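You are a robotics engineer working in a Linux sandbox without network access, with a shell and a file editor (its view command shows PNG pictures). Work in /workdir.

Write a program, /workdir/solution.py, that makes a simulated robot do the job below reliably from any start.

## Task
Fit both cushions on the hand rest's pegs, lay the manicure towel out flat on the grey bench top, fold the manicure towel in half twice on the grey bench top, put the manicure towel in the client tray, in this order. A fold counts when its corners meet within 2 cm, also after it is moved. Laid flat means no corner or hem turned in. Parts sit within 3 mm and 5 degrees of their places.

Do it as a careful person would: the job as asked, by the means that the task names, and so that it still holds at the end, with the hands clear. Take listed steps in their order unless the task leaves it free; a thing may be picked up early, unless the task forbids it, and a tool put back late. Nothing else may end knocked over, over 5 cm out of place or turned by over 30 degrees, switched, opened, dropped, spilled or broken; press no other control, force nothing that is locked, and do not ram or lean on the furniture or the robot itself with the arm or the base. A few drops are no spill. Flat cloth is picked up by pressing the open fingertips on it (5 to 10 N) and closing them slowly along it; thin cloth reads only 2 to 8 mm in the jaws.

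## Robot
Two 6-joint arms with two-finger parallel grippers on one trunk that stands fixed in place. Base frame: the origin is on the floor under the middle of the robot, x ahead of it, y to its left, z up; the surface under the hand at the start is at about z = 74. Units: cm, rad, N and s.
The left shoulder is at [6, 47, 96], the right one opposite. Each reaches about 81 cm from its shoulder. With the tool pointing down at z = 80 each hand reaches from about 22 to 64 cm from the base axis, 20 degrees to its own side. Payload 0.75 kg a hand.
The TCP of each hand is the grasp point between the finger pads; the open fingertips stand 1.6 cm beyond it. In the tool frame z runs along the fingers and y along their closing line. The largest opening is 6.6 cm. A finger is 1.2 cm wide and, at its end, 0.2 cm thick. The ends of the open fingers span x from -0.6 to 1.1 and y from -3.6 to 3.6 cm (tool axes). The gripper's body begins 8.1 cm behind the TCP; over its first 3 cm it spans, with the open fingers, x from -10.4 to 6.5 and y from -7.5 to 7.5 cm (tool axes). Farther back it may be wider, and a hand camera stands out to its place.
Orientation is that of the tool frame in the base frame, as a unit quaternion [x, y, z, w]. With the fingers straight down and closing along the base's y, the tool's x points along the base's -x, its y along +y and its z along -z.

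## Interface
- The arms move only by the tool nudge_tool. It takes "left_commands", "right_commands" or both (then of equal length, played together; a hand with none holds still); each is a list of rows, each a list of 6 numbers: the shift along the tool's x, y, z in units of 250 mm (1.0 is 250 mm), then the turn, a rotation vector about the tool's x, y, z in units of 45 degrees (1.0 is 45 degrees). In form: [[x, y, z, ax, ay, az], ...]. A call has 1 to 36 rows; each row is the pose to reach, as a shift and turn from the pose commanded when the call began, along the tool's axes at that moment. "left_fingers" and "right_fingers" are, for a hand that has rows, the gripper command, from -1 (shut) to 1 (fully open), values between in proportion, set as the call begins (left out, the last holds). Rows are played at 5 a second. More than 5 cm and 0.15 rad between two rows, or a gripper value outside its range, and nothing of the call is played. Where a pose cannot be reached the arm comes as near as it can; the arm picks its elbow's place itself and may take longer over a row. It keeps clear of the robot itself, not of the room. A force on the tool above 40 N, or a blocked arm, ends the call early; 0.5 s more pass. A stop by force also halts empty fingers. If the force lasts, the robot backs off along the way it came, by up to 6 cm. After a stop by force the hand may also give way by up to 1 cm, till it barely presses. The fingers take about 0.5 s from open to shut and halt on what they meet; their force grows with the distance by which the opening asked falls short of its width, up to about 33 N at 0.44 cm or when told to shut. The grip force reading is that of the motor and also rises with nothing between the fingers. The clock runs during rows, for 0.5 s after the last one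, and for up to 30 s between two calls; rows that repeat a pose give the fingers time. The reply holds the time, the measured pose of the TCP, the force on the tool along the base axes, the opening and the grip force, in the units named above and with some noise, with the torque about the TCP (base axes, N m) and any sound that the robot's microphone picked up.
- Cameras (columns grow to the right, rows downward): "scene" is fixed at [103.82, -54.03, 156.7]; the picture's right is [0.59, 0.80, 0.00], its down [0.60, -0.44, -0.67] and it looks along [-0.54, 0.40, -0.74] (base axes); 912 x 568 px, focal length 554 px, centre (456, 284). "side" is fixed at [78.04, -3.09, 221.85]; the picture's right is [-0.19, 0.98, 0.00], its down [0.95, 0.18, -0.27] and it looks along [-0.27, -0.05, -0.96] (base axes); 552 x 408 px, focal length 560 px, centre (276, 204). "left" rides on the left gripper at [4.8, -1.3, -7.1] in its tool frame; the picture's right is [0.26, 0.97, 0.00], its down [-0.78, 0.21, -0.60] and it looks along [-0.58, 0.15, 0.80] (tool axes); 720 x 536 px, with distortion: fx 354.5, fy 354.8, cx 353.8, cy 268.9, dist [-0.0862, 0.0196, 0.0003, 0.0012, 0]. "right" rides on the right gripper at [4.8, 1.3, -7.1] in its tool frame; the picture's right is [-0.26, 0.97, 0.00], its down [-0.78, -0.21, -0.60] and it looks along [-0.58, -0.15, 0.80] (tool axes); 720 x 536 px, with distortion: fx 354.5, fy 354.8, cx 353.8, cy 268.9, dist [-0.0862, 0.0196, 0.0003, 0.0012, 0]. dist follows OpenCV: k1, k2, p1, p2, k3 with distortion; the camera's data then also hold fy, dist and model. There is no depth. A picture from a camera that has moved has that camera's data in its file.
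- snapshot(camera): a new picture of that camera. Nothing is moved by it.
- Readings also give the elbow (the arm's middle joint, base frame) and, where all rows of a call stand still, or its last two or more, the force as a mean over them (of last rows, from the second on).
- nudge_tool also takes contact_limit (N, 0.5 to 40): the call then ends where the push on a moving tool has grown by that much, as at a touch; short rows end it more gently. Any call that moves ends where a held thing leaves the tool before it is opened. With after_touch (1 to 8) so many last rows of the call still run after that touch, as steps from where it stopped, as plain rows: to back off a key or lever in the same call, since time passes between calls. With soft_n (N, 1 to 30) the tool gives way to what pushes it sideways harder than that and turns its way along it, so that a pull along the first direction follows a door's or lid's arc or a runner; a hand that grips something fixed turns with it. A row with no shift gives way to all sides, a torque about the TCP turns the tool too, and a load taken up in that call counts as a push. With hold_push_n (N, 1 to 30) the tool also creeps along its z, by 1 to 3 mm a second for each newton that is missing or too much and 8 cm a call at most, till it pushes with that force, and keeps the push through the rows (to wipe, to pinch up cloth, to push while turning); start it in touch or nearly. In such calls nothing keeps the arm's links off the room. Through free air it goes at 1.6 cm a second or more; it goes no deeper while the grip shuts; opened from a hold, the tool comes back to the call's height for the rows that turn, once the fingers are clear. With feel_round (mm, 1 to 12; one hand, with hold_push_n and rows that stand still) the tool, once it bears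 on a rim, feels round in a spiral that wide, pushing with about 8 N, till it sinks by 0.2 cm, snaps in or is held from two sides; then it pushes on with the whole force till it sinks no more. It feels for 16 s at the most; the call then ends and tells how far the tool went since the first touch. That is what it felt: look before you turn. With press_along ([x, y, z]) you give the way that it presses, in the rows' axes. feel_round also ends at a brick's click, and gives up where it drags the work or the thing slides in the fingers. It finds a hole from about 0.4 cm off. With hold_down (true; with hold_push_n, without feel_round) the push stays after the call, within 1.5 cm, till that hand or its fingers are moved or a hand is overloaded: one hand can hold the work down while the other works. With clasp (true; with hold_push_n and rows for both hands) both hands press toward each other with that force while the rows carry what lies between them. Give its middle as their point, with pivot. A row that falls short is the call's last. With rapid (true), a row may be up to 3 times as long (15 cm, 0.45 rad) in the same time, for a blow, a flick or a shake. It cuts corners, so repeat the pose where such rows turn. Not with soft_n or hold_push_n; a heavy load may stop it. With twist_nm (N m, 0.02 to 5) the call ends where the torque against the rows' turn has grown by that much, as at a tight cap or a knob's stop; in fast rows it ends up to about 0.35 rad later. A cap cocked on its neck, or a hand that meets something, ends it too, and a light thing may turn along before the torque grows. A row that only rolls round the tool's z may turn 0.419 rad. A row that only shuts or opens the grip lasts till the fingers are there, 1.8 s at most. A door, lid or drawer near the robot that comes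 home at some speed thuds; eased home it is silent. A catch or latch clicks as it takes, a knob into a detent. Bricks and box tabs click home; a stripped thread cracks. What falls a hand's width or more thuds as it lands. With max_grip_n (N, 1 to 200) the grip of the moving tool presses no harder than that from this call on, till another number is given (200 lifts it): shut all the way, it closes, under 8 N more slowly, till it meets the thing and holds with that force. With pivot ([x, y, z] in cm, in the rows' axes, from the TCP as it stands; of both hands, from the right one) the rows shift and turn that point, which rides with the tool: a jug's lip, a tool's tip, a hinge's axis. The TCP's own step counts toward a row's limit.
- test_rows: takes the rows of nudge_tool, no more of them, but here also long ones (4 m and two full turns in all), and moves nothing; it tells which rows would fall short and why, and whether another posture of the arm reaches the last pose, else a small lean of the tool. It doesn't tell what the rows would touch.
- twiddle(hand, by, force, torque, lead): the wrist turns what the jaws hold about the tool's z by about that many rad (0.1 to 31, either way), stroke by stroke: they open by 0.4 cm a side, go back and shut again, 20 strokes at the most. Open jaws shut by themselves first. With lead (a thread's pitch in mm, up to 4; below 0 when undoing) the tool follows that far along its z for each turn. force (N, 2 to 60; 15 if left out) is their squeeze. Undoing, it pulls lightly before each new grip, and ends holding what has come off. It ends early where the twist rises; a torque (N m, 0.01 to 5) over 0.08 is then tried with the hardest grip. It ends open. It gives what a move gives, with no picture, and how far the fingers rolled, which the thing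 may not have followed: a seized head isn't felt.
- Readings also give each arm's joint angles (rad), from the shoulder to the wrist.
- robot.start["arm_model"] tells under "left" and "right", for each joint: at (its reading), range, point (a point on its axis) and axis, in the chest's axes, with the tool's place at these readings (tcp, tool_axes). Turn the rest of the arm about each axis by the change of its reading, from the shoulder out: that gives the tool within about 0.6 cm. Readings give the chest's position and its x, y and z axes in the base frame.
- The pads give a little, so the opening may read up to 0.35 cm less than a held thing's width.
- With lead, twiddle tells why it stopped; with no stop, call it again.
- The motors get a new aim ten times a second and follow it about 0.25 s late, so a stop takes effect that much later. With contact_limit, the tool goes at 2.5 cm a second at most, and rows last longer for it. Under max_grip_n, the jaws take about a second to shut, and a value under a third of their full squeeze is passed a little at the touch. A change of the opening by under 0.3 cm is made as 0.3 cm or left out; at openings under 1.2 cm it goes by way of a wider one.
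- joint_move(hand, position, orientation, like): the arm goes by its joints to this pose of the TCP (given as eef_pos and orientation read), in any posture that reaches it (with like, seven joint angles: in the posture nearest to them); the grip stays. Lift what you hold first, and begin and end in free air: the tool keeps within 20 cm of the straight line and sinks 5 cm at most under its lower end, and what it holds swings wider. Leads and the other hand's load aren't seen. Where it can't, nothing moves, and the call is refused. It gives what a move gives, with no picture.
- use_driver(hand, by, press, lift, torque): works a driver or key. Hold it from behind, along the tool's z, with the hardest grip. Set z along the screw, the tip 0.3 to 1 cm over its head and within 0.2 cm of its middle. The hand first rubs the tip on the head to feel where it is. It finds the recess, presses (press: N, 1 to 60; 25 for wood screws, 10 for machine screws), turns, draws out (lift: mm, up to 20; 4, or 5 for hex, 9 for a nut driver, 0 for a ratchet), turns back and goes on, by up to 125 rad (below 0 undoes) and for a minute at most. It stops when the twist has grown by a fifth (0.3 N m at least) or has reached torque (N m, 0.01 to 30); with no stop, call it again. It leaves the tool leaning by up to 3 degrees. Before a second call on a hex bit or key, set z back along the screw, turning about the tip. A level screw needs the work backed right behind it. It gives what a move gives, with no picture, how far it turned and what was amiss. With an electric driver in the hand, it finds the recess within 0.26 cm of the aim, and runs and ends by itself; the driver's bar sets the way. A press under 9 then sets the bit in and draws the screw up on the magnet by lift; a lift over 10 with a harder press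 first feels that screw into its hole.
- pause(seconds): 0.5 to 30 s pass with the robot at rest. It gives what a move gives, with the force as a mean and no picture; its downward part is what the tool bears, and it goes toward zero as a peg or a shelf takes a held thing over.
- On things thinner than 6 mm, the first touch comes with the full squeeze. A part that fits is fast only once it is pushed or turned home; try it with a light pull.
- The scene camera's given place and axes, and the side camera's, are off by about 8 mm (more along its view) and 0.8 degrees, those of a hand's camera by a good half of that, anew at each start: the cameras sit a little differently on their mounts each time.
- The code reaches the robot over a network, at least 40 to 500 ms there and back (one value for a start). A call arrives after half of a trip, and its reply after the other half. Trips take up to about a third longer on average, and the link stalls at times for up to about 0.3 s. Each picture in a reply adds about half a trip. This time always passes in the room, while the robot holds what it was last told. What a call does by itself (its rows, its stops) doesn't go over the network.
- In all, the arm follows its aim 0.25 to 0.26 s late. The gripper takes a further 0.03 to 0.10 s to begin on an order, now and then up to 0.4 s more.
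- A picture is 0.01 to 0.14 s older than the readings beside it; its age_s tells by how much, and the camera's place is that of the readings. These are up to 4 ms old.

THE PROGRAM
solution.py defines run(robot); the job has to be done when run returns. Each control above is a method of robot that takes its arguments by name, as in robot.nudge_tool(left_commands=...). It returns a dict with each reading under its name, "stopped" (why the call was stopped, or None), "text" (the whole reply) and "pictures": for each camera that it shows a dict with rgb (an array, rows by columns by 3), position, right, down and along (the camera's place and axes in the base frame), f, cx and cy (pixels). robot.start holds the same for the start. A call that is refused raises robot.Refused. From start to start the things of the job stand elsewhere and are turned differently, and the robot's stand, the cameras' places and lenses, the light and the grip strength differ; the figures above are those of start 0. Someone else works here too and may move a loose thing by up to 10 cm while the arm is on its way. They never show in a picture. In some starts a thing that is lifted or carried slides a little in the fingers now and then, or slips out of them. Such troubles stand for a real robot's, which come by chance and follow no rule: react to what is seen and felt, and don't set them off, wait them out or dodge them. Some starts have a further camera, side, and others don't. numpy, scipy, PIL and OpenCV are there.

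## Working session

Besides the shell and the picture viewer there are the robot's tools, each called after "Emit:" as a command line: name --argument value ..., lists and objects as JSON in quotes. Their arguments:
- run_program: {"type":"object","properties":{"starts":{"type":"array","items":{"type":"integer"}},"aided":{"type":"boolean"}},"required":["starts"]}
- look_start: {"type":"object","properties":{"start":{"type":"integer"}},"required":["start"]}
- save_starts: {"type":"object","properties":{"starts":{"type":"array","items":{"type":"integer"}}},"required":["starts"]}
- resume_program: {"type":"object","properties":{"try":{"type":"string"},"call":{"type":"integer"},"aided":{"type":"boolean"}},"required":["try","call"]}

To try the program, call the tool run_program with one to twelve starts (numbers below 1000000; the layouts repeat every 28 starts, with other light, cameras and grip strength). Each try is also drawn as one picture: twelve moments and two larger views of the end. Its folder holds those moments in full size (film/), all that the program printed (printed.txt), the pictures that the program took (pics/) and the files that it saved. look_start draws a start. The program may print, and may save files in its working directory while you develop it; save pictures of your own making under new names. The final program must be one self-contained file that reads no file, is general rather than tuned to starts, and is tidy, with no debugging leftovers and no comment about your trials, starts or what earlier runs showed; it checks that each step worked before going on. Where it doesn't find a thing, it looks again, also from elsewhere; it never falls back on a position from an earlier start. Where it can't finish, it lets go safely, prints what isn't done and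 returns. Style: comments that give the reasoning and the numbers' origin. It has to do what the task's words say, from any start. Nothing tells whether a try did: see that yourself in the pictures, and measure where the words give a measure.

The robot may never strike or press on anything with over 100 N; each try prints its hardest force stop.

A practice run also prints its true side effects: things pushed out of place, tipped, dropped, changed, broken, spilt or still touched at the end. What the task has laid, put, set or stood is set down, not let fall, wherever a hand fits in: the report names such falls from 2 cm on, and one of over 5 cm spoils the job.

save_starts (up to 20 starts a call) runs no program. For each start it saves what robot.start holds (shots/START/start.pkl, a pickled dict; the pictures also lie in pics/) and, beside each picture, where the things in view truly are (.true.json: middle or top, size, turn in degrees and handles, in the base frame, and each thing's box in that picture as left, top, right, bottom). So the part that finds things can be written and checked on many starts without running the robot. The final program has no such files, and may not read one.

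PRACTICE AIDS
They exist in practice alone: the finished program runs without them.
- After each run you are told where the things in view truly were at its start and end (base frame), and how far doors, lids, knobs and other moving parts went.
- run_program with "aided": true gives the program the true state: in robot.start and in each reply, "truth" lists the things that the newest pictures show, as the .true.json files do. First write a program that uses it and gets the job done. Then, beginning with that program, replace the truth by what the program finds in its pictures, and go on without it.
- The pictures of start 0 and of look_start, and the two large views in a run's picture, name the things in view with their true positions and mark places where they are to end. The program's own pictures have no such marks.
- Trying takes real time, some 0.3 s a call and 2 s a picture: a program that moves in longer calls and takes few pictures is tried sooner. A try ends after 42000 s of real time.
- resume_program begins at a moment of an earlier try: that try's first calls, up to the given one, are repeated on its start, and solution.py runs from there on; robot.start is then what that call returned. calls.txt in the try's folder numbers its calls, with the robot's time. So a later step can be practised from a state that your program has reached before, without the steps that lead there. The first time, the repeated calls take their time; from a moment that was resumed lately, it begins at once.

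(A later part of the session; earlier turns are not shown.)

```bash
cd /workdir; cat src/60_survey.py src/70_cushions.py
```

```text
# ---------------------------------------------------------------- finding things

SEARCH_AREA = (np.array([18.0, -75.0]), np.array([75.0, 62.0]))    # what the hands can reach


def blobs(view, kind, height):
    """Patches of a material in the search area: contour, its place on the bench and area."""
    found = []
    for contour in view.contours(kind):
        points = view.on_plane(contour, height)
        if ((points > SEARCH_AREA[0] - 5) & (points < SEARCH_AREA[1] + 5)).all():
            found.append((contour, points, cv2.contourArea(points.astype(np.float32))))
    return found


def oblong(points):
    """Place (x, y, yaw of the long side) and size of the smallest rectangle round points."""
    middle, size, degrees = cv2.minAreaRect(np.asarray(points, np.float32))
    yaw = np.radians(degrees) + (np.pi / 2 if size[1] > size[0] else 0)
    return np.array([*middle, wrap(yaw, np.pi)]), np.array(sorted(size, reverse=True))


def views_from_anywhere(rig):
    """The fixed cameras' views, then hand cameras' views from place after place."""
    for camera in rig.fixed_cameras:
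        yield rig.look(camera)
    for x, y in ((42, 25), (42, -25), (50, 8), (50, -8), (50, 40), (50, -45)):
        hand = "left" if y > 0 else "right"
        rig.park([other(hand)])
        rig.rise([hand], 14)
        heading = angle_of(np.array([x, y]) - rig.arms[hand].shoulder[:2]) / 2
        rig.travel({hand: rig.gaze(hand, at_height((x, y), 0), heading, -0.1, 36)},
                   grips={hand: MAX_OPENING})
        yield rig.look(hand)


def find_rest(views):
    """A rough place of the hand rest from the first view that shows most of it."""
    for view in views:
        for _, points, area in sorted(blobs(view, "brass", PLATE_TOP - 0.5), key=lambda b: -b[2]):
            place, size = oblong(points)
            if area > 55 and 14 < size[0] < 25 and size[1] < 13:
                return place
    raise Failed("the hand rest is not to be seen")


def rest_edges(rig, view):
    """Edge points of the brass near the rest's place, but for those next to a cushion."""
    middle = rig.values["rest"][:2]
    contours = [contour for contour, points, area in blobs(view, "brass", PLATE_TOP - 0.5)
                if norm(points.mean(0) - middle) < 13 and area > 1]
    return view.edge_points("brass", contours, hiding="cushion")


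def sight_rest(rig, view):
    """Add what a view shows of the rest's outline to the calibration."""
    points = rest_edges(rig, view)
    if len(points) > 30:
        rig.sightings.append(rig.sighting(view, "rest", REST_SHAPE, points))
    return len(points) > 30


def rest_offset(rig, view):
    """How many cm the rest's outline in a view lies from where it is expected; None if hidden."""
    points = rest_edges(rig, view)
    if len(points) < 30:
        return None
    misfit = rig.sighting(view, "rest", REST_SHAPE, points)[1](rig.values, 2)
    distance = norm(view.pose.p - at_height(rig.values["rest"], PLATE_TOP))
    return np.percentile(np.abs(misfit), 65) * distance / 355


def track_rest(rig, views):
    """Fit the rest's place anew, for it stands loose; whether the views agree with it."""
    edges = [(view, rest_edges(rig, view)) for view in views]
    terms = [rig.sighting(view, "rest", REST_SHAPE, points) for view, points in edges if len(points) > 30]
    before = rig.values["rest"]  # DEBUG
    robust_fit(terms, rig.values, {"rest": (rig.values["rest"], PLACE_PRIOR)}, SCALES)
    offsets = [offset for offset in (rest_offset(rig, view) for view in views) if offset is not None]
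    log("track", rig.values["rest"] - before, offsets)  # DEBUG
    return bool(offsets) and max(offsets) < 0.4


def sight_fingertips(rig, hand, views):
    """Add the open fingertips' outline, which tells how the camera sits on the hand.

    The fingers are dark in every view, shadows only in some.
    """
    view, mount = views[0], rig.arms[hand].mount
    brightest = np.max([v.brightness for v in views], axis=0)
    local = mount.inverse().apply(grid([TIP[0]], [-MAX_OPENING / 2, MAX_OPENING / 2], [TIP[2]]))
    tips = local[:, :2] / local[:, 2:] * view.focal + view.centre
    contours = cv2.findContours((brightest < 90).astype(np.uint8), cv2.RETR_EXTERNAL,
                                cv2.CHAIN_APPROX_NONE)[0]
    points = np.concatenate([snap_to_edge(c[:, 0].astype(float), -brightest)[0]
                             for c in contours if len(c) > 300])
    points = view.ideal(points[norm(points[:, None] - tips).min(1) < 90][::3])
    rig.sightings.append(([hand], lambda values, scale: outline_misfit(
        FINGERTIP_SHAPE, (mount @ small_pose(values[hand])).inverse(), points, 5)))


def seat_frame(rig):
    """The rest's middle on the plate, and the heading along it away from the left arm."""
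    x, y, yaw = rig.values["rest"]
    away = angle_of(np.array([x, y]) - rig.arms["left"].shoulder[:2])
    return at_height((x, y), PLATE_TOP), away + wrap(yaw - away, np.pi)


def study_rest(rig, hand, stations):
    """Look at the rest from (heading, lean in degrees, distance), as near to that as is easy."""
    arm, views = rig.arms[hand], []
    for heading, lean, distance in stations:
        middle = at_height(rig.values["rest"][:2], PLATE_TOP)
        poses = (rig.gaze(hand, middle, heading, np.radians(lean + more), distance + 0.4 * more)
                 for more in range(0, 40, 5))
        pose = next((p for p in poses if arm.ease(p) > 0.4 and p.apply(TIP)[2] > BENCH_Z + 11
                     and p.p[0] > 24), None)
        if pose is None:
            continue
        rig.travel({hand: pose})
        views.append(rig.look(hand))
        if sight_rest(rig, views[-1]) and len(views) == 1:
            rig.refit((25, 9))
    if len(views) < 3:
        raise Failed(f"the {hand} hand cannot get a view of the hand rest")
    return views


def calibrate(rig):
    """Find the rest, and fit the errors of both arms and all cameras to its known outline."""
    rig.add_thing("rest", find_rest(chain(rig.first_views, views_from_anywhere(rig))))
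    rig.park(["right"])
    along = seat_frame(rig)[1]
    # Views from all round tell the wrist's errors from the camera's; the last ones are in the
    # posture that fits the cushions, where the errors matter most.
    stations = [(90, 0, 28), (135, 0, 28), (170, 0, 25), (90, 20, 30), (60, -18, 27),
                (0, 0, 25), (-30, 5, 25), (0, 20, 24)]
    views = study_rest(rig, "left", [(along + np.radians(a), b, c) for a, b, c in stations])
    sight_fingertips(rig, "left", views + [v for v in rig.first_views if v.camera == "left"])
    rig.refit()
    for back in (8.0, 1.0):
        middle, along = seat_frame(rig)
        pose = tip_pose(middle + np.r_[-back * direction(along), 5.5], tool_axes(along, 0.35))
        if rig.arms["left"].ease(pose) > 0:
            rig.travel({"left": pose})
            sight_rest(rig, rig.look("left"))
    rig.park(["left"])
    across = angle_of(rig.values["rest"][:2] - rig.arms["right"].shoulder[:2])
    stations = [(0, 10, 38), (25, 0, 32), (0, -5, 30), (-22, 5, 34), (15, 25, 48)]
    views = study_rest(rig, "right", [(across + np.radians(a), b, c) for a, b, c in stations])
    sight_fingertips(rig, "right", views + [v for v in rig.first_views if v.camera == "right"])
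    rig.park(["right"])
    for camera in rig.fixed_cameras:
        sight_rest(rig, rig.look(camera))
    rig.refit()


# ---------------------------------------------------------------- the cushions

GRIP_HEIGHT = 1.3       # fingertips over a cushion's underside: on its straight sides
HELD_WIDTH = (3.6, 5.4)     # what the jaws read on a cushion; it gives by about 0.9
CUSHION_HALF = (CUSHION[0] / 2, CUSHION[1] / 2)
CARRY_HEIGHT = PLATE_TOP + PEG_HEIGHT + GRIP_HEIGHT + 2.0
SEATS = (1, -1)         # the far one first, so that the hand need not reach over a cushion

HELD_BIAS = 0.13        # a squeezed cushion's outline puts it this much too near the camera
# The holes catch the pegs from about 1.5 mm off: aim at the middle, then on rings that far apart.
PECKS = [np.zeros(2)] * 2 + [radius * direction(2 * np.pi * (k * 3 % count) / count)
                             for radius, count in ((0.15, 7), (0.3, 10)) for k in range(count)]

# How far a pose may differ from the guess: shift, turn, and the share of the width.
STANDING = np.array([5.0, 5.0, 0.3, 0.01, 0.01, 0.5, 0.01])
HELD = np.array([0.6, 0.2, 0.3, 0.01, 0.06, 0.03, 0.2])     # it can slide and swing in the jaws
SEATED = np.array([0.5, 0.5, 1.0, 0.05, 0.1, 0.05, 0.01])


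def rest_obstacle(rig, height=PLATE_TOP + CUSHION[2]):
    return rig.values["rest"], REST_HALF, height


def seat_pose(rig, seat):
    """Where a cushion's underside belongs; seat +1 is the one farther from the left arm."""
    middle, along = seat_frame(rig)
    return Pose(middle + np.r_[seat * SEAT_OFFSET * direction(along), 0], about_z(along))


def spot_cushions(rig, view, seated):
    """Rough places of the loose cushions in a view, best seen first."""
    places = []
    for contour, points, area in sorted(blobs(view, "cushion", CUSHION[2] / 2), key=lambda b: -b[2]):
        raised = view.on_plane(contour, PLATE_TOP + CUSHION[2] / 2).mean(0)
        if area > 18 and all(norm(raised - seat_pose(rig, s).p[:2]) > 3 for s in seated):
            places.append(oblong(points)[0])
    return places


def nearest_green(view, cushion):
    """The green patch that is nearest to where a cushion would show, in a list if there is one."""
    target = tuple(view.pixels(cushion.apply([0, 0, CUSHION[2] / 2]))[0])
    contours = [c for c in view.contours("cushion") if len(c) > 100]
    return sorted(contours, key=lambda c: cv2.pointPolygonTest(c.astype(np.float32), target, True))[-1:]


def fit_cushion_outline(view, guess, spread, others=()):
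    """A cushion's pose from its outline near a guess, and the misfit in pixels.

    Edge points that may belong to other cushions, given by their poses, are left out.
    """
    points = view.edge_points("cushion", nearest_green(view, guess))
    for pose in others:
        points = points[outline_misfit(CUSHION_SHAPE, view.pose.inverse() @ pose, points, 9) > 6]
    if len(points) < 40:
        return guess, np.inf
    in_camera = view.pose.inverse() @ guess

    def misfit(values, scale):
        change = values["change"]
        shape = [CUSHION_SHAPE[0] * [1, 1 + change[6], 1]]
        return outline_misfit(shape, in_camera @ small_pose(change[:6]), points, scale)
    values = {"change": np.zeros(7)}
    robust_fit([(["change"], misfit)], values, {"change": (0, spread)}, (25, 6, 2))
    return guess @ small_pose(values["change"][:6]), np.percentile(np.abs(misfit(values, 2)), 65)


def measure_standing(view, guess):
    """The pose of the cushion that stands near a guess, whose turn may be far off."""
    guesses = [guess] + [flat_pose(oblong(view.on_plane(c, CUSHION[2] / 2))[0])
                         for c in nearest_green(view, guess)]
    for turn in (0, np.pi / 3, -np.pi / 3):
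        for start in guesses:
            pose, misfit = fit_cushion_outline(view, start @ flat_pose([0, 0, turn], 0), STANDING)
            if misfit < 2.5 and abs(pose.p[2] - BENCH_Z) < 0.8:
                return flat_pose([*pose.p[:2], angle_of(pose.R[:, 0])], pose.p[2])
    raise Failed("no upright cushion is where it was seen")


def measure_held(rig, view, held, seated):
    """The held cushion's pose in the tool frame."""
    if rig.arms["left"].opening < HELD_WIDTH[0]:
        raise Failed("the cushion has slipped out of the fingers")
    tool = rig.pose("left")
    pose, misfit = fit_cushion_outline(view, tool @ held, HELD, [seat_pose(rig, s) for s in seated])
    if misfit > 8:
        raise Failed("the cushion is not to be seen in the fingers")
    return tool.inverse() @ pose


def plan_cushion_grip(rig, cushion, seat, obstacles):
    """The grip that suits both a cushion's place and its seat: score, tool pose, held pose."""
    arm, options = rig.arms["left"], []
    for turn in (0, np.pi):
        turned = cushion @ flat_pose([0, 0, turn], 0)
        for lean in np.radians([20, 10, 30, 0, 40]):
            held = tip_pose(GRIP_HEIGHT * UP, tool_axes(0, lean)).inverse()
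            grip, seated = turned @ held.inverse(), seat_pose(rig, seat) @ held.inverse()
            ease = min(arm.ease(pose.shifted(lift * UP))
                       for pose, lift in ((grip, 0), (grip, 11), (seated, 0), (seated, 5)))
            room = clearance(grip, MAX_OPENING, obstacles)
            options.append((min(ease, 0.6) + min(room, 1.5) / 2 - 0.3 * abs(lean - 0.33)
                            - 9 * (ease < 0), grip, held))
    return max(options, key=lambda option: option[0])


def grip_cushion(rig, grip):
    """From over a cushion, come down round it and shut the jaws."""
    rig.settle("left", grip.shifted(3.0 * UP), 0.15)
    rig.move("left", grip, speed=1.0)
    rig.settle("left", grip, 0.15)
    rig.grip("left", 0)
    if not HELD_WIDTH[0] < rig.arms["left"].opening < HELD_WIDTH[1]:
        raise Failed(f"the jaws closed to {rig.arms['left'].opening} cm, not on the cushion")


def pick_cushion(rig, seat, seated):
    """Find a loose cushion and grip it; its pose in the tool frame."""
    places = next(filter(None, (spot_cushions(rig, v, seated) for v in views_from_anywhere(rig))), None)
    if places is None:
        raise Failed("no loose cushion is to be seen")
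    rest = rest_obstacle(rig, PLATE_TOP + (CUSHION[2] if seated else PEG_HEIGHT))
    choices = [(flat_pose(place), [rest] + [(p, CUSHION_HALF, CUSHION[2]) for p in places if p is not place])
               for place in places]
    cushion, obstacles = max(choices, key=lambda c: plan_cushion_grip(rig, c[0], seat, c[1])[0])
    rig.rise(["left"], 12)
    heading = angle_of(cushion.p - rig.arms["left"].shoulder)
    rig.travel({"left": rig.gaze("left", cushion.p + 2 * UP, heading, 0, 26)},
               grips={"left": MAX_OPENING})
    # Each look is closer than the last, and shows whether somebody has moved it meanwhile.
    for lift in (9.0, 3.4, None):
        before, cushion = cushion, measure_standing(rig.look("left"), cushion)
        score, grip, held = plan_cushion_grip(rig, cushion, seat, obstacles)
        if score < -5:
            raise Failed("the cushion is out of reach")
        if lift is not None:
            rig.travel({"left": grip.shifted(lift * UP)})
    if norm(cushion.p - before.p) > 1.5:
        raise Failed("the cushion has been moved")
    grip_cushion(rig, grip)
    return held


def peck(rig, home):
    """Lower the held cushion onto the pegs with a few newtons; whether it went over them.

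    Nothing slides while it bears, so the loose rest is not dragged.
    """
    rig.settle("left", home.shifted((PEG_HEIGHT + 1.0) * UP), 0.25)
    rig.settle("left", home.shifted((PEG_HEIGHT + 0.4) * UP), 0.08)
    over = rig.pose("left").p - home.p  # DEBUG
    rig.move("left", home.shifted(-0.2 * UP), speed=0.35, pressing=True)
    down = rig.pose("left").p - home.p  # DEBUG
    if PEG_HEIGHT - 0.45 < rig.pose("left").p[2] - home.p[2] < PEG_HEIGHT - 0.05:
        # The pegs' chamfers have caught the holes' rims: a wiggle breaks the friction there.
        rig.play({"left": [Pose(home.p - 0.4 * UP, about_z(turn) @ home.R)
                           for turn in np.repeat([0.04, -0.04, 0.04, -0.04, 0], 2)]}, pressing=True)
    log("  over", over, "down", down, "then", rig.pose("left").p - home.p, rig.robot.n, rig.arms["left"].force)  # DEBUG
    return rig.pose("left").p[2] - home.p[2] < PEG_HEIGHT - 0.45


def push_on_pegs(rig, seat, held, seated):
    """Carry the held cushion over its pegs, find them and press it home."""
    rig.rise(["left"], GRIP_HEIGHT + 1.2, speed=1.0)
    held = measure_held(rig, rig.look("left"), held, [])
    rig.rise(["left"], CARRY_HEIGHT + (CUSHION[2] - PEG_HEIGHT if seated else 0))
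    over = seat_pose(rig, seat) @ held.inverse()
    rig.travel({"left": over.shifted((rig.pose("left").p[2] - over.p[2]) * UP)})
    for count, offset in enumerate(PECKS):
        target = seat_pose(rig, seat) @ flat_pose([*(offset - [HELD_BIAS, 0]), 0], 0)
        rig.move("left", (target @ held.inverse()).shifted((PEG_HEIGHT + 1.0) * UP), speed=1.5)
        if count % 3 == 0:
            view = rig.look("left")
            held = measure_held(rig, view, held, seated)
            offsets = [rest_offset(rig, v) or 0 for v in (view, rig.look("scene"))]
            log("rest offsets", offsets)  # DEBUG
            if max(offsets) > 0.9:
                raise Failed("the hand rest has been moved")
        home = target @ held.inverse()
        if not peck(rig, home):
            continue
        # The arm gives by 1 cm for 5 to 15 N, by its posture.
        rig.play({"left": [home.shifted(-depth * UP) for depth in (0.6, 0.9, 1.2, 1.2, 1.2, 0.7, 0.2)]},
                 pressing=True)
        held = measure_held(rig, rig.look("left"), held, seated)
        gap = (rig.pose("left") @ held).p[2] - target.p[2]
        log("in grip", (rig.pose("left") @ held).p - target.p, "pecks", count + 1)  # DEBUG
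        if gap < -0.8:
            raise Failed("the hand rest is not under the cushion")
        if gap < 0.5:
            return
    raise Failed("the cushion does not go onto its pegs")


def fit_cushion(rig, seat, seated):
    """Fit one cushion, or else set it down again where it was taken from."""
    held = pick_cushion(rig, seat, seated)
    taken_at = rig.pose("left")
    try:
        push_on_pegs(rig, seat, held, seated)
    except Failed:
        if rig.arms["left"].opening > HELD_WIDTH[0]:
            rig.rise(["left"], CARRY_HEIGHT + CUSHION[2], speed=1.5)
            rig.travel({"left": taken_at.shifted((rig.pose("left").p[2] - taken_at.p[2]) * UP)})
            rig.move("left", taken_at, speed=1.0)
        raise
    finally:
        rig.grip("left", MAX_OPENING)
        rig.rise(["left"], 14, speed=1.5)


def view_rest(rig):
    """The left hand's views of the rest, along it and from the side."""
    middle, along = seat_frame(rig)
    rig.rise(["left"], 14)
    views = []
    for heading in (along, along + np.pi / 2):
        poses = (rig.gaze("left", middle, heading, np.radians(lean), 26) for lean in (10, 20, 0, 30))
        pose = max(poses, key=lambda p: min(rig.arms["left"].ease(p), 0.5) - 9 * (p.p[0] < 22))
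        rig.travel({"left": pose}, grips={"left": MAX_OPENING})
        views.append(rig.look("left"))
    return views


def seated_cushions(rig):
    """The seats that bear a cushion within the task's 3 mm and 5 degrees."""
    views = view_rest(rig)
    if not track_rest(rig, views):
        rig.park(["left"])
        rig.values["rest"] = find_rest(views_from_anywhere(rig))
        views = view_rest(rig)
        if not track_rest(rig, views):
            raise Failed("the hand rest's outline is not to be made out")
    seated = []
    for seat in SEATS:
        pose, misfit = fit_cushion_outline(views[-1], seat_pose(rig, seat), SEATED,
                                           [seat_pose(rig, -seat)])
        off = seat_pose(rig, seat).inverse() @ pose
        log("seat", seat, off.p, np.degrees(rotvec(off.R)), misfit)  # DEBUG
        # On its pegs it cannot be aside, so only height and tilt are judged closely.
        if misfit < 4 and norm(off.p[:2]) < 1.0 and off.p[2] < 0.3 and norm(rotvec(off.R)) < 0.087:
            seated.append(seat)
    return seated


def fit_cushions(rig):
    seated = []
    for _ in range(7):
        try:
            fit_cushion(rig, next(s for s in SEATS if s not in seated), seated)
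        except Failed as trouble:
            print("Trying again:", trouble)
        seated = seated_cushions(rig)
        if len(seated) == len(SEATS):
            return
    raise Failed(f"only {len(seated)} of the two cushions could be fitted")
```

```bash
cd /workdir; cat src/75_room.py src/80_towel.py; for f in h x t1 t2 t5; do echo "### $f"; cat dev/$f.py; done
```

```text
# ---------------------------------------------------------------- the tray and the free space

def rectangle(half, count):
    """Points along the four sides of a rectangle, short of its corners, and their outward normals."""
    normals = np.array([[1.0, 0], [0, 1], [-1, 0], [0, -1]])[:, None]
    along = np.linspace(-0.8, 0.8, count)[:, None] * normals[..., ::-1]
    return (normals + along) * half, normals + 0 * along


def placed(place, points):
    """Points of a thing's own plan, put where it stands."""
    return points @ about_z(place[2])[:2, :2].T + place[:2]


def unplaced(place, points):
    return (points - place[:2]) @ about_z(place[2])[:2, :2]


def light_at(view, points, height):
    """The log brightness at places over the bench; nan where they are hidden or out of view."""
    heights = np.full(points.shape[:-1] + (1,), BENCH_Z + height)
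    pixels, seen = view.pixels(np.concatenate([points, heights], -1))
    light = sample(view.brightness, pixels)
    return np.where(seen & (light > DARK), np.log(light + 1), np.nan)


def spot_tray(view):
    """The place where a rectangle of the tray's size is brighter inside on all sides, or None."""
    low, high = SEARCH_AREA[0] - 20, SEARCH_AREA[1] + 20
    xs, ys = np.arange(low[0], high[0], 0.5), np.arange(low[1], high[1], 0.5)
    light = light_at(view, grid(xs, ys).reshape(len(xs), len(ys), 2), TRAY_RIM / 2)
    middles = grid(*[np.arange(a, b) for a, b in zip(*SEARCH_AREA)])
    rim, outward = rectangle(TRAY_HALF, 7)
    best = (0.3, None)  # the tray's inside is some 40 % brighter than the bench
    for yaw in np.radians(np.arange(0, 180, 6)):
        cells = [2 * (middles[:, None, None] + placed([0, 0, yaw], rim + by * outward) - low) + 0.5
                 for by in (-2.2, 1.5)]
        inside, outside = (light[tuple(np.moveaxis(c.astype(int), -1, 0))] for c in cells)
        sides = np.nan_to_num(np.clip(inside - outside, -0.4, 0.4)).mean(-1)
        scores = sides.mean(-1) + sides.min(-1)
        if scores.max() > best[0]:
            best = (scores.max(), np.r_[middles[scores.argmax()], yaw])
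    return best[1]


def measure_tray(view, place):
    """The tray's place by its rim, seen from over it; None if the rim is not near `place`."""
    rim, outward = (a.reshape(-1, 2) for a in rectangle(TRAY_HALF, 25))
    values = {"tray": np.array(place)}
    for reach in (3.0, 1.2, 0.8):
        steps = np.arange(-reach, reach, 0.1)
        points = placed(values["tray"], rim[:, None] + steps[:, None] * outward[:, None])
        light = light_at(view, points, TRAY_RIM)
        fall = np.nan_to_num(light[:, :-4] - light[:, 4:])
        edge = points[np.arange(len(rim)), fall.argmax(1) + 2][fall.max(1) > 0.15]
        if len(edge) < 35:
            return None

        def misfit(values, scale):
            return box_distance(unplaced(values["tray"], edge), TRAY_HALF)
        robust_fit([(["tray"], misfit)], values, {"tray": (place, PLACE_PRIOR)}, (reach / 2, 0.2))
    log("tray", values["tray"], len(edge), np.percentile(np.abs(misfit(values, 1)), [50, 75]))  # DEBUG
    return values["tray"] if np.median(np.abs(misfit(values, 1))) < 0.4 else None


def find_tray(rig):
    """Spot the tray, then measure it with the right hand's camera."""
    for view in views_from_anywhere(rig):
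        place = spot_tray(view)
        if place is None:
            continue
        middle = at_height(place, 0)
        rig.rise(["right"], 14)
        poses = (rig.gaze("right", middle + np.r_[ahead * direction(heading), 0], heading, lean, 40)
                 for ahead, lean in ((8, -0.25), (8, -0.1), (4, 0.05), (0, 0.2))
                 for heading in [bearing(rig, "right", middle)])
        pose = max(poses, key=lambda pose: min(rig.arms["right"].ease(pose), 0.5) - (pose.p[0] < 22))
        rig.travel({"right": pose}, grips={"right": MAX_OPENING})
        close = rig.look("right")
        for guess in (spot_tray(close), place):
            measured = None if guess is None else measure_tray(close, guess)
            if measured is not None:
                return measured
    raise Failed("the tray is not to be seen")


def find_bench_edge(rig):
    """x of the bench's near edge: where the floor, or the robot, gives way to plain grey."""
    xs, ys = np.arange(8, 50, 0.25), np.arange(-30, 31, 2)
    for view in views_from_anywhere(rig):
        pixels, seen = view.pixels(grid(xs, ys, [BENCH_Z]))
        red, blue, light = (sample(a, pixels) for a in (view.red, view.blue, view.brightness))
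        grey = seen & (np.abs(red) < 0.06) & (np.abs(blue) < 0.09) & (light > DARK)
        grey &= light > 0.65 * np.median(light[grey]) if grey.any() else False
        grey, seen = (a.reshape(len(xs), len(ys)) for a in (grey, seen))
        step = np.where(grey, 1, -1.0 * seen).mean(1)
        rise = np.correlate(step, np.repeat([-1, 1], 12) / 24, "valid")
        if rise.max() > 0.35:
            return xs[rise.argmax() + 12]
    raise Failed("the bench's edge is not to be seen")


def slide_tray(rig, tray, by):
    """Take the tray by the middle of its left wall and slide it to the right."""
    rim, outward = (a[:, 1] for a in rectangle(TRAY_HALF, 3))
    wall = np.argmax(placed([0, 0, tray[2]], outward)[:, 1])
    across = angle_of(placed([0, 0, tray[2]], outward[wall]))
    point = at_height(placed(tray, rim[wall] - 0.3 * outward[wall]), TRAY_FLOOR + 0.7)
    pose = level_pose(rig, "right", point, across - np.pi / 2, 0.0)
    rig.travel({"right": pose.shifted(5 * UP)}, grips={"right": 4.5})
    rig.settle("right", pose.shifted(2 * UP), 0.25)
    rig.move("right", pose, speed=1.0)
    rig.grip("right", 0, max_grip_n=15)
    rig.move("right", pose.shifted([0, -by, 0]), speed=0.8)
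    rig.grip("right", 4.5)
    rig.rise(["right"], 14)


# ---------------------------------------------------------------- handling cloth

PRESS = 8.0         # N on the open fingertips; the task gives 5 to 10
CLOTH_IN_JAWS = 0.08    # shut on nothing the jaws read about 0, on one layer 0.16


def reach_pose(rig, hand, point, heading=None, lean=0.0):
    """Fingertips at a point, as near to the wanted turn as the arm holds with ease.

    Where the arm needs more reach, the tool leans away from its shoulder.
    """
    arm, outward = rig.arms[hand], bearing(rig, hand, point)
    wanted = tool_axes(outward if heading is None else heading, lean)
    poses = [tip_pose(point, about_z(outward) @ about_y(-tilt) @ about_z(-outward) @ wanted)
             for tilt in np.radians(np.arange(0, 90, 3))]
    return next((pose for pose in poses if arm.ease(pose) > 0.6), max(poses, key=arm.ease))


def level_pose(rig, hand, point, heading, lean=0.1, opening=4.0, obstacles=(), period=np.pi):
    """Fingertips at a point with the closing line level, turned as near as may be to a heading."""
    arm, outward = rig.arms[hand], bearing(rig, hand, point)
    best = (-np.inf, None)
    for turn in np.radians(np.arange(-110, 111, 5)):
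        off = abs(wrap(outward + turn - heading, period))
        for tilt in np.radians(np.arange(-20, 56, 5)):
            score = -1.2 * off - abs(tilt - lean) - 0.1 * abs(turn)
            if score < best[0]:
                continue
            pose = tip_pose(point, tool_axes(outward + turn, tilt))
            ease = min(arm.ease(pose), arm.ease(pose.shifted(4 * UP)))
            score -= 2 * max(0.7 - ease, 0) + 9 * (ease < 0)
            if score > best[0]:
                score -= 1.5 * max(1.0 - clearance(pose, opening, obstacles), 0)
                best = max(best, (score, pose), key=lambda option: option[0])
    if arm.ease(best[1]) < 0:
        raise Failed("the towel is out of reach")
    return best[1]


def pinch(rig, hand, pose, opening):
    """Press the open fingertips on the cloth where a pose puts them, and shut them slowly."""
    rig.settle(hand, pose.shifted(1.5 * UP), 0.25)
    rig.move(hand, pose.shifted(0.1 * UP), speed=0.6)
    press = {"hold_push_n": PRESS, "press_along": (pose.R.T @ -UP).tolist()}
    rig.hold([hand], 6, **press)
    log("  pressed", rig.tips(hand) - pose.apply(TIP), rig.arms[hand].force)  # DEBUG
    rig.hold([hand], 8, {hand: 0}, max_grip_n=33, **press)
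    log("  shut", rig.tips(hand) - pose.apply(TIP), rig.arms[hand].force, rig.arms[hand].opening)  # DEBUG
    # The push leaves the command under the bench, so this lift mostly takes that back.
    rig.move(hand, rig.pose(hand).shifted(3 * UP), speed=1.0)
    log("  up", rig.tips(hand) - pose.apply(TIP), rig.arms[hand].opening)  # DEBUG


def towel_edge(view, height=0.2):
    """The towel's outline in a view as places on the bench, but for where a hand hides it."""
    tint = cv2.GaussianBlur(view.rgb @ np.float32(TINTS["towel"]), (0, 0), 0.7)
    edge = [np.zeros((0, 2))]
    for contour in view.contours("towel"):
        points, outward = snap_to_edge(contour, tint)
        # A contact shadow is dark only for some pixels, a finger for many.
        true = np.max([sample(view.brightness, points + k * outward) for k in (5, 12)], 0) > DARK
        true &= sample(view.fingers, points + 3 * outward) == 0
        true &= ((contour > 4) & (contour < view.size - 5)).all(1)
        if true.sum() > 20:
            edge.append(view.on_plane(points[true], height))
    edge = np.concatenate(edge)
    return edge[((edge > SEARCH_AREA[0] - 5) & (edge < SEARCH_AREA[1] + 5)).all(1)]


def find_tip(points, near, outward, within):
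    """The outline's farthest point in a direction near a place, and the way that it points."""
    points = points[norm(points - near) < within]
    if len(points) < 20:
        raise Failed("the towel's tip is not where it should be")
    tip = points[np.argmax(points @ direction(outward))]
    flanks = points[np.abs(norm(points - tip) - 3.5) < 1.0] - tip
    if len(flanks) < 2:
        return tip, outward
    turns = wrap(np.arctan2(-flanks[:, 1], -flanks[:, 0]) - outward)
    return tip, outward + (turns.min() + turns.max()) / 2


### h
# dev harness
import pickle,time,base64,traceback
np.set_printoptions(precision=2,suppress=True,linewidth=200)
_TIMES=open('times.txt','w')
class Counter:
    def __init__(s,robot,n=0,start=None):
        s.r=robot; s.n=n; s.start=start or robot.start; s.Refused=robot.Refused; s.last=robot.start; s.truth={}; s.log=[]
    def __getattr__(s,k):
        f=getattr(s.r,k)
        def g(**a):
            s.n+=1; w=time.time(); r=f(**a); s.last=r; s.t=r.get('time',s.__dict__.get('t',0)); print(s.n,k,'%.1f %.1f'%(s.t,time.time()-w),file=_TIMES,flush=True)
            if r.get('stopped') and not a.get('feel_round'): print(f'   [{s.n}] STOP',r['stopped'])
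            for key in r:
                if 'out of reach' in key: print(f'   [{s.n}]',key)
            for l in r['text'].splitlines():
                if 'sound' in l or 'heard' in l: print(f'   [{s.n}]',l)
            for t in r.get('truth',[]) or []: s.truth[t['name'] if 'name' in t else str(t)[:20]]=t
            return r
        return g
_look=Rig.look
LOOKS=[]
def _look2(self,camera):
    v=_look(self,camera)
    LOOKS.append(dict(n=self.robot.n,camera=camera,pose=tuple(v.pose),given=tuple(v.given),grey=v.grey,truth=self.robot.last.get('truth'),hands={h:tuple(self.pose(h)) for h in HANDS},opening={h:self.arms[h].opening for h in HANDS}))
    pickle.dump(LOOKS,open('looks.pkl','wb'))
    return v
Rig.look=_look2
def checkpoint(rig,name,**extra):
    n=rig.robot.n
    st=dict(n=n,values=rig.values,greys=rig.greys,fixed=rig.fixed_cameras,extra=extra,
      more={k:v for k,v in rig.__dict__.items() if k not in ('robot','arms','fixed_cameras','priors','sightings','greys','values','first_views')},
      arms={h:{k:(('P',)+tuple(v) if isinstance(v,Pose) else v) for k,v in a.__dict__.items()} for h,a in rig.arms.items()})
    pickle.dump(st,open(f'cp_{name}.pkl','wb')); name.isdigit() or log(f'== checkpoint {name} call {n}')
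def restore(robot,blob):
    st=pickle.loads(base64.b64decode(blob)); rig=Rig.__new__(Rig)
    rig.robot=Counter(robot,st['n']); rig.values=st['values']; rig.greys=st['greys']; rig.fixed_cameras=st['fixed']; rig.priors={}; rig.sightings=[]; rig.arms={}
    rig.__dict__.update(st['more'])
    for h,d in st['arms'].items():
        a=Arm.__new__(Arm); a.__dict__.update({k:(Pose(*v[1:]) if isinstance(v,tuple) and len(v) and isinstance(v[0],str) else v) for k,v in d.items()}); rig.arms[h]=a
    return rig,st['extra']
def show_cal(rig):
    for k,v in rig.values.items(): log(k,np.degrees(v) if 'joints' in k else (np.r_[v[:3],np.degrees(v[3:])] if len(v)==6 else np.r_[v[:2],np.degrees(v[2])]))
    log('res',np.array([np.median(abs(f(rig.values,1))) for _,f in rig.sightings]))
_LOG=open('log.txt','w')
def log(*a): print(*a,file=_LOG,flush=True)
def things(rig,name): return [t for t in (rig.robot.last.get('truth') or []) if t['name']==name]

def guarded(f):
    def g(robot):
        try: f(robot)
        except Exception as e: log(traceback.format_exc()); print('EXC',repr(e))
    return g
def tw(rig,tag='',cam='scene'):
    v=rig.look(cam); t=things(rig,'manicure towel')
    if t: log(tag,'n',rig.robot.n,'corners',t[0]['own_corners'],'open',t[0]['lies_open'],'top',t[0]['top_z'],'jaws',[rig.arms[h].opening for h in HANDS],'tips',rig.tips('left'),rig.tips('right'))
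    checkpoint(rig,str(rig.robot.n))
    return np.array(t[0]['own_corners']) if t else None
import copy
def probe(rig,paths):
    arms=copy.deepcopy(rig.arms)
    call={h+'_commands':rig.rows(h,p) for h,p in paths.items()}
    rig.arms=arms
    r=rig.robot.r.test_rows(**call); return r['text'] if isinstance(r,dict) else r
_T0=time.time()
def clock(rig,tag=''): log('clock',tag,'wall %.0f sim %.0f n %d'%(time.time()-_T0,getattr(rig.robot,'__dict__').get('t',0),rig.robot.n))
### x
def grab_tip(rig,hand,near,outward,depth=1.4,op=3.5,hd=None):
    rig.rise([hand],10)
    h=bearing(rig,hand,near)
    rig.travel({hand:rig.gaze(hand,at_height(near,0),h,0.1,24)},grips={hand:6.6})
    tip,out=find_tip(towel_edge(rig.look(hand)),near,outward,8)
    log('tip',tip,np.degrees(out))
    pose=level_pose(rig,hand,at_height(tip-depth*direction(out),0),out if hd is None else hd,0.1,op,[rest_obstacle(rig)])
    log('pose',np.degrees(angle_of(pose.R[:,1]))-90,np.degrees(np.arccos(-pose.R[2,2])))
    rig.travel({hand:pose.shifted(4*UP)},grips={hand:op})
    pinch(rig,hand,pose,op); rig.look(hand)
    return tip
def run_two(rig,goals,speed=2):
    rig.follow({h:[g[h] for g in goals] for h in HANDS},speed=speed)
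def shake(rig,hands,by,n=3):
    P={h:rig.pose(h) for h in hands}
    rig.play({h:[P[h].shifted(np.array(by)*k) for k in [1,1,-1,-1]*n+[0,0,0]] for h in hands},rapid=True)
def both(rig,x,yc,h,d,hd=None,lean=.2): return {k:reach_pose(rig,k,at_height((x,yc+side(k)*d/2),h),hd,lean) for k in HANDS}
def overview(rig,hand,near,yc):
    rig.park([other(hand)]); rig.rise([hand],14)
    hd=side(hand)*np.radians(-15)
    pose=reach_pose(rig,hand,at_height((near+0,yc+side(hand)*10),42),hd,0.1)
    rig.travel({hand:pose},grips={hand:6.6}); return rig.look(hand)
def pinch_at(rig,hand,xy,hd,op=4,lean=.1):
    pose=level_pose(rig,hand,at_height(xy,0),hd,lean,op,[rest_obstacle(rig)])
    log('pose',hand,np.degrees(angle_of(pose.R[:,1]))-90,np.degrees(np.arccos(-pose.R[2,2])))
    rig.travel({hand:pose.shifted(4*UP)},grips={hand:op}); pinch(rig,hand,pose,op); return pose
def see_tip(rig,hand,near,outward):
    rig.rise([hand],10); h=bearing(rig,hand,near)
    rig.travel({hand:rig.gaze(hand,at_height(near,0),h,0.15,24)},grips={hand:6.6})
    tip,out=find_tip(towel_edge(rig.look(hand)),near,outward,8); log('tip',tip,np.degrees(out)); return tip,out
OFF=np.array([.7,.25])
def unpinch(rig,hands,op=4.5,press=5):
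    for h in hands:
        p=rig.pose(h); low=p.shifted((BENCH_Z+0.3-rig.tips(h)[2])*UP)
        rig.move(h,low,speed=.6)
        pr={"hold_push_n":press,"press_along":(p.R.T@-UP).tolist()}
        rig.hold([h],5,**pr)
        rig.hold([h],6,{h:op},**pr)
        log(' unpinch',h,rig.tips(h),rig.arms[h].opening,rig.arms[h].force)
        rig.move(h,rig.pose(h).shifted(4*UP),speed=1.0)
def pinch_tip(rig,hand,near,outward,tries=((2.4,3.2),(3.0,4.0),(3.8,5.0)),hd=None):
    for depth,op in tries:
        near,outward=see_tip(rig,hand,near,outward)
        pose=pinch_at(rig,hand,near-depth*direction(outward),outward if hd is None else hd,op)
        if rig.arms[hand].opening>CLOTH_IN_JAWS: return pose
    raise Failed('missed')
def fold_x(rig,near,far,L,n,yc,op=4.0,tag=''):
    P={}
    for h,pt,hd,ln in (('right',far,0,.1),('left',near,0,.45)):
        P[h]=pinch_at(rig,h,pt,hd,op,ln)
    tw(rig,tag+'pinched')
    T={h:rig.tips(h)[:2] for h in HANDS}; d=norm(far-near); c=(far+near)/2; psi0=angle_of(far-near)
    H={h:angle_of(P[h].R[:,1])-np.pi/2-psi0 for h in HANDS}
    def B(c,hh,psi):
        return {h:reach_pose(rig,h,at_height(np.array(c)-side(h)*d/2*direction(psi),hh),H[h]+psi,.45 if h=='left' else 0) for h in HANDS}
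    run_two(rig,[B(c,5,psi0),B(c,L+4,psi0)],1.5); rig.hold(HANDS,3); tw(rig,tag+'hang')
    e=np.array([n+L+10,yc])
    run_two(rig,[B(c+(e-c)*s,L+4,psi0+(-np.pi/2-psi0)*s) for s in np.linspace(0,1,7)[1:]],2); rig.hold(HANDS,5); tw(rig,tag+'turned')
    Q=lambda x,hh: B((x,yc),hh,-np.pi/2)
    run_two(rig,[Q(n+L+10,L+1.5),Q(n+L-4,L-3),Q(n+1,1.5)],2.5); run_two(rig,[Q(n,.6)],1); tw(rig,tag+'laid')
    rig.hold(HANDS,4,{h:3 for h in HANDS}); rig.rise(HANDS,10,speed=1.5); rig.park(); c=tw(rig,tag+'folded'); rig.look('side')
    return c
### t1
@guarded
def run(robot):
    rig=Rig(Counter(robot))
    calibrate(rig); show_cal(rig); checkpoint(rig,'cal')
    fit_cushions(rig)
    rig.park(); checkpoint(rig,'cush')
### t2
def grab_tip(rig,hand,near,outward):
    rig.rise([hand],10)
    h=bearing(rig,hand,near)
    rig.travel({hand:rig.gaze(hand,at_height(near,0),h,0.1,26)},grips={hand:6.6})
    tip,out=find_tip(towel_edge(rig.look(hand)),near,outward,15)
    log('tip',tip,np.degrees(out))
    hd=h+wrap(out-h,np.pi)
    pose=reach_pose(rig,hand,at_height(tip-2.2*direction(out),0),hd,0.15)
    rig.travel({hand:pose.shifted(5*UP)},grips={hand:4.5}); rig.look(hand)
    pinch(rig,hand,pose,4.5); rig.look(hand)
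    return tip
def trail(rig,hand,a,b):
    rig.rise([hand],14)
    rig.travel({hand:reach_pose(rig,hand,at_height(a,48))}); rig.hold([hand],5); tw(rig,'hang')
    rig.move(hand,*[reach_pose(rig,hand,at_height(a+(b-a)*s,48-46*s)) for s in np.linspace(0,1,8)[1:]],speed=2.5)
    return tw(rig,'trailed')
@guarded
def run(robot):
    rig,_=restore(robot,BLOB); x0=29
    c=tw(rig,'start'); mid=np.array(things(rig,'manicure towel')[0]['centre'][:2])
    pose=reach_pose(rig,'left',at_height(mid,0.5))
    rig.travel({'left':pose.shifted(10*UP)})
    rig.move('left',pose,speed=1.0); log('in heap',rig.tips('left'),rig.arms['left'].force)
    rig.grip('left',0,max_grip_n=33); log('jaws',rig.arms['left'].opening)
    a,b=np.array([x0+11,-12.]),np.array([x0+11,36.])
    for k in range(3):
        trail(rig,'left',a,b)
        pts=towel_edge(rig.look('scene')); tip=pts[np.argmin(pts[:,1])]; d=norm(tip-rig.tips('left')[:2]); log('d',d,tip)
        if d>39: break
        rig.grip('left',4); rig.rise(['left'],10)
        grab_tip(rig,'left',tip,-np.pi/2)
    grab_tip(rig,'right',tip,-np.pi/2); tw(rig,'both')
    checkpoint(rig,'diag')
    d=norm((rig.tips('left')-rig.tips('right'))[:2]); log('span',d); yc=-3
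    def both(x,h,d): return {hd:reach_pose(rig,hd,at_height((x,yc+side(hd)*d/2),h),lean=0.2) for hd in HANDS}
    rig.rise(HANDS,26,speed=2); rig.travel(both(x0+26,26,d),speed=2); rig.hold(HANDS,5); tw(rig,'M hang')
    st=[both(x0+26-22*s,22-20*s,d) for s in np.linspace(0,1,5)]
    rig.follow({h:[p[h] for p in st] for h in HANDS},speed=2); tw(rig,'M laid'); rig.look('side')
    checkpoint(rig,'M')
### t5
@guarded
def run(robot):
    rig,_=restore(robot,BLOB); x0=29.7; yc=-5.5
    rig.grip('right',3); rig.rise(['right'],14)
    tray=find_tray(rig); slide_tray(rig,tray,3.5); c=tw(rig,'right free')
    pinch_tip(rig,'right',c[1,:2]+OFF,0); tw(rig,'adjacent')
    d=norm(rig.tips('left')-rig.tips('right')); log('span',d); d=34.2
    B=lambda x,hh: {h:reach_pose(rig,h,at_height((x,yc+side(h)*d/2),hh),-side(h)*np.pi/4,.1) for h in HANDS}
    rig.rise(HANDS,15,speed=2); run_two(rig,[B(45,36)]); tw(rig,'sheet'); shake(rig,HANDS,[3,0,0],2); tw(rig,'shaken')
    n=x0+4
    run_two(rig,[B(n+30,30)]); rig.hold(HANDS,3); run_two(rig,[B(n+29,27),B(n+20,23),B(n+1,1.5)],3.2); run_two(rig,[B(n,.5)],1); tw(rig,'laid')
    unpinch(rig,HANDS); rig.rise(HANDS,10,speed=1.5); rig.park(); tw(rig,'free'); rig.look('side')
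```

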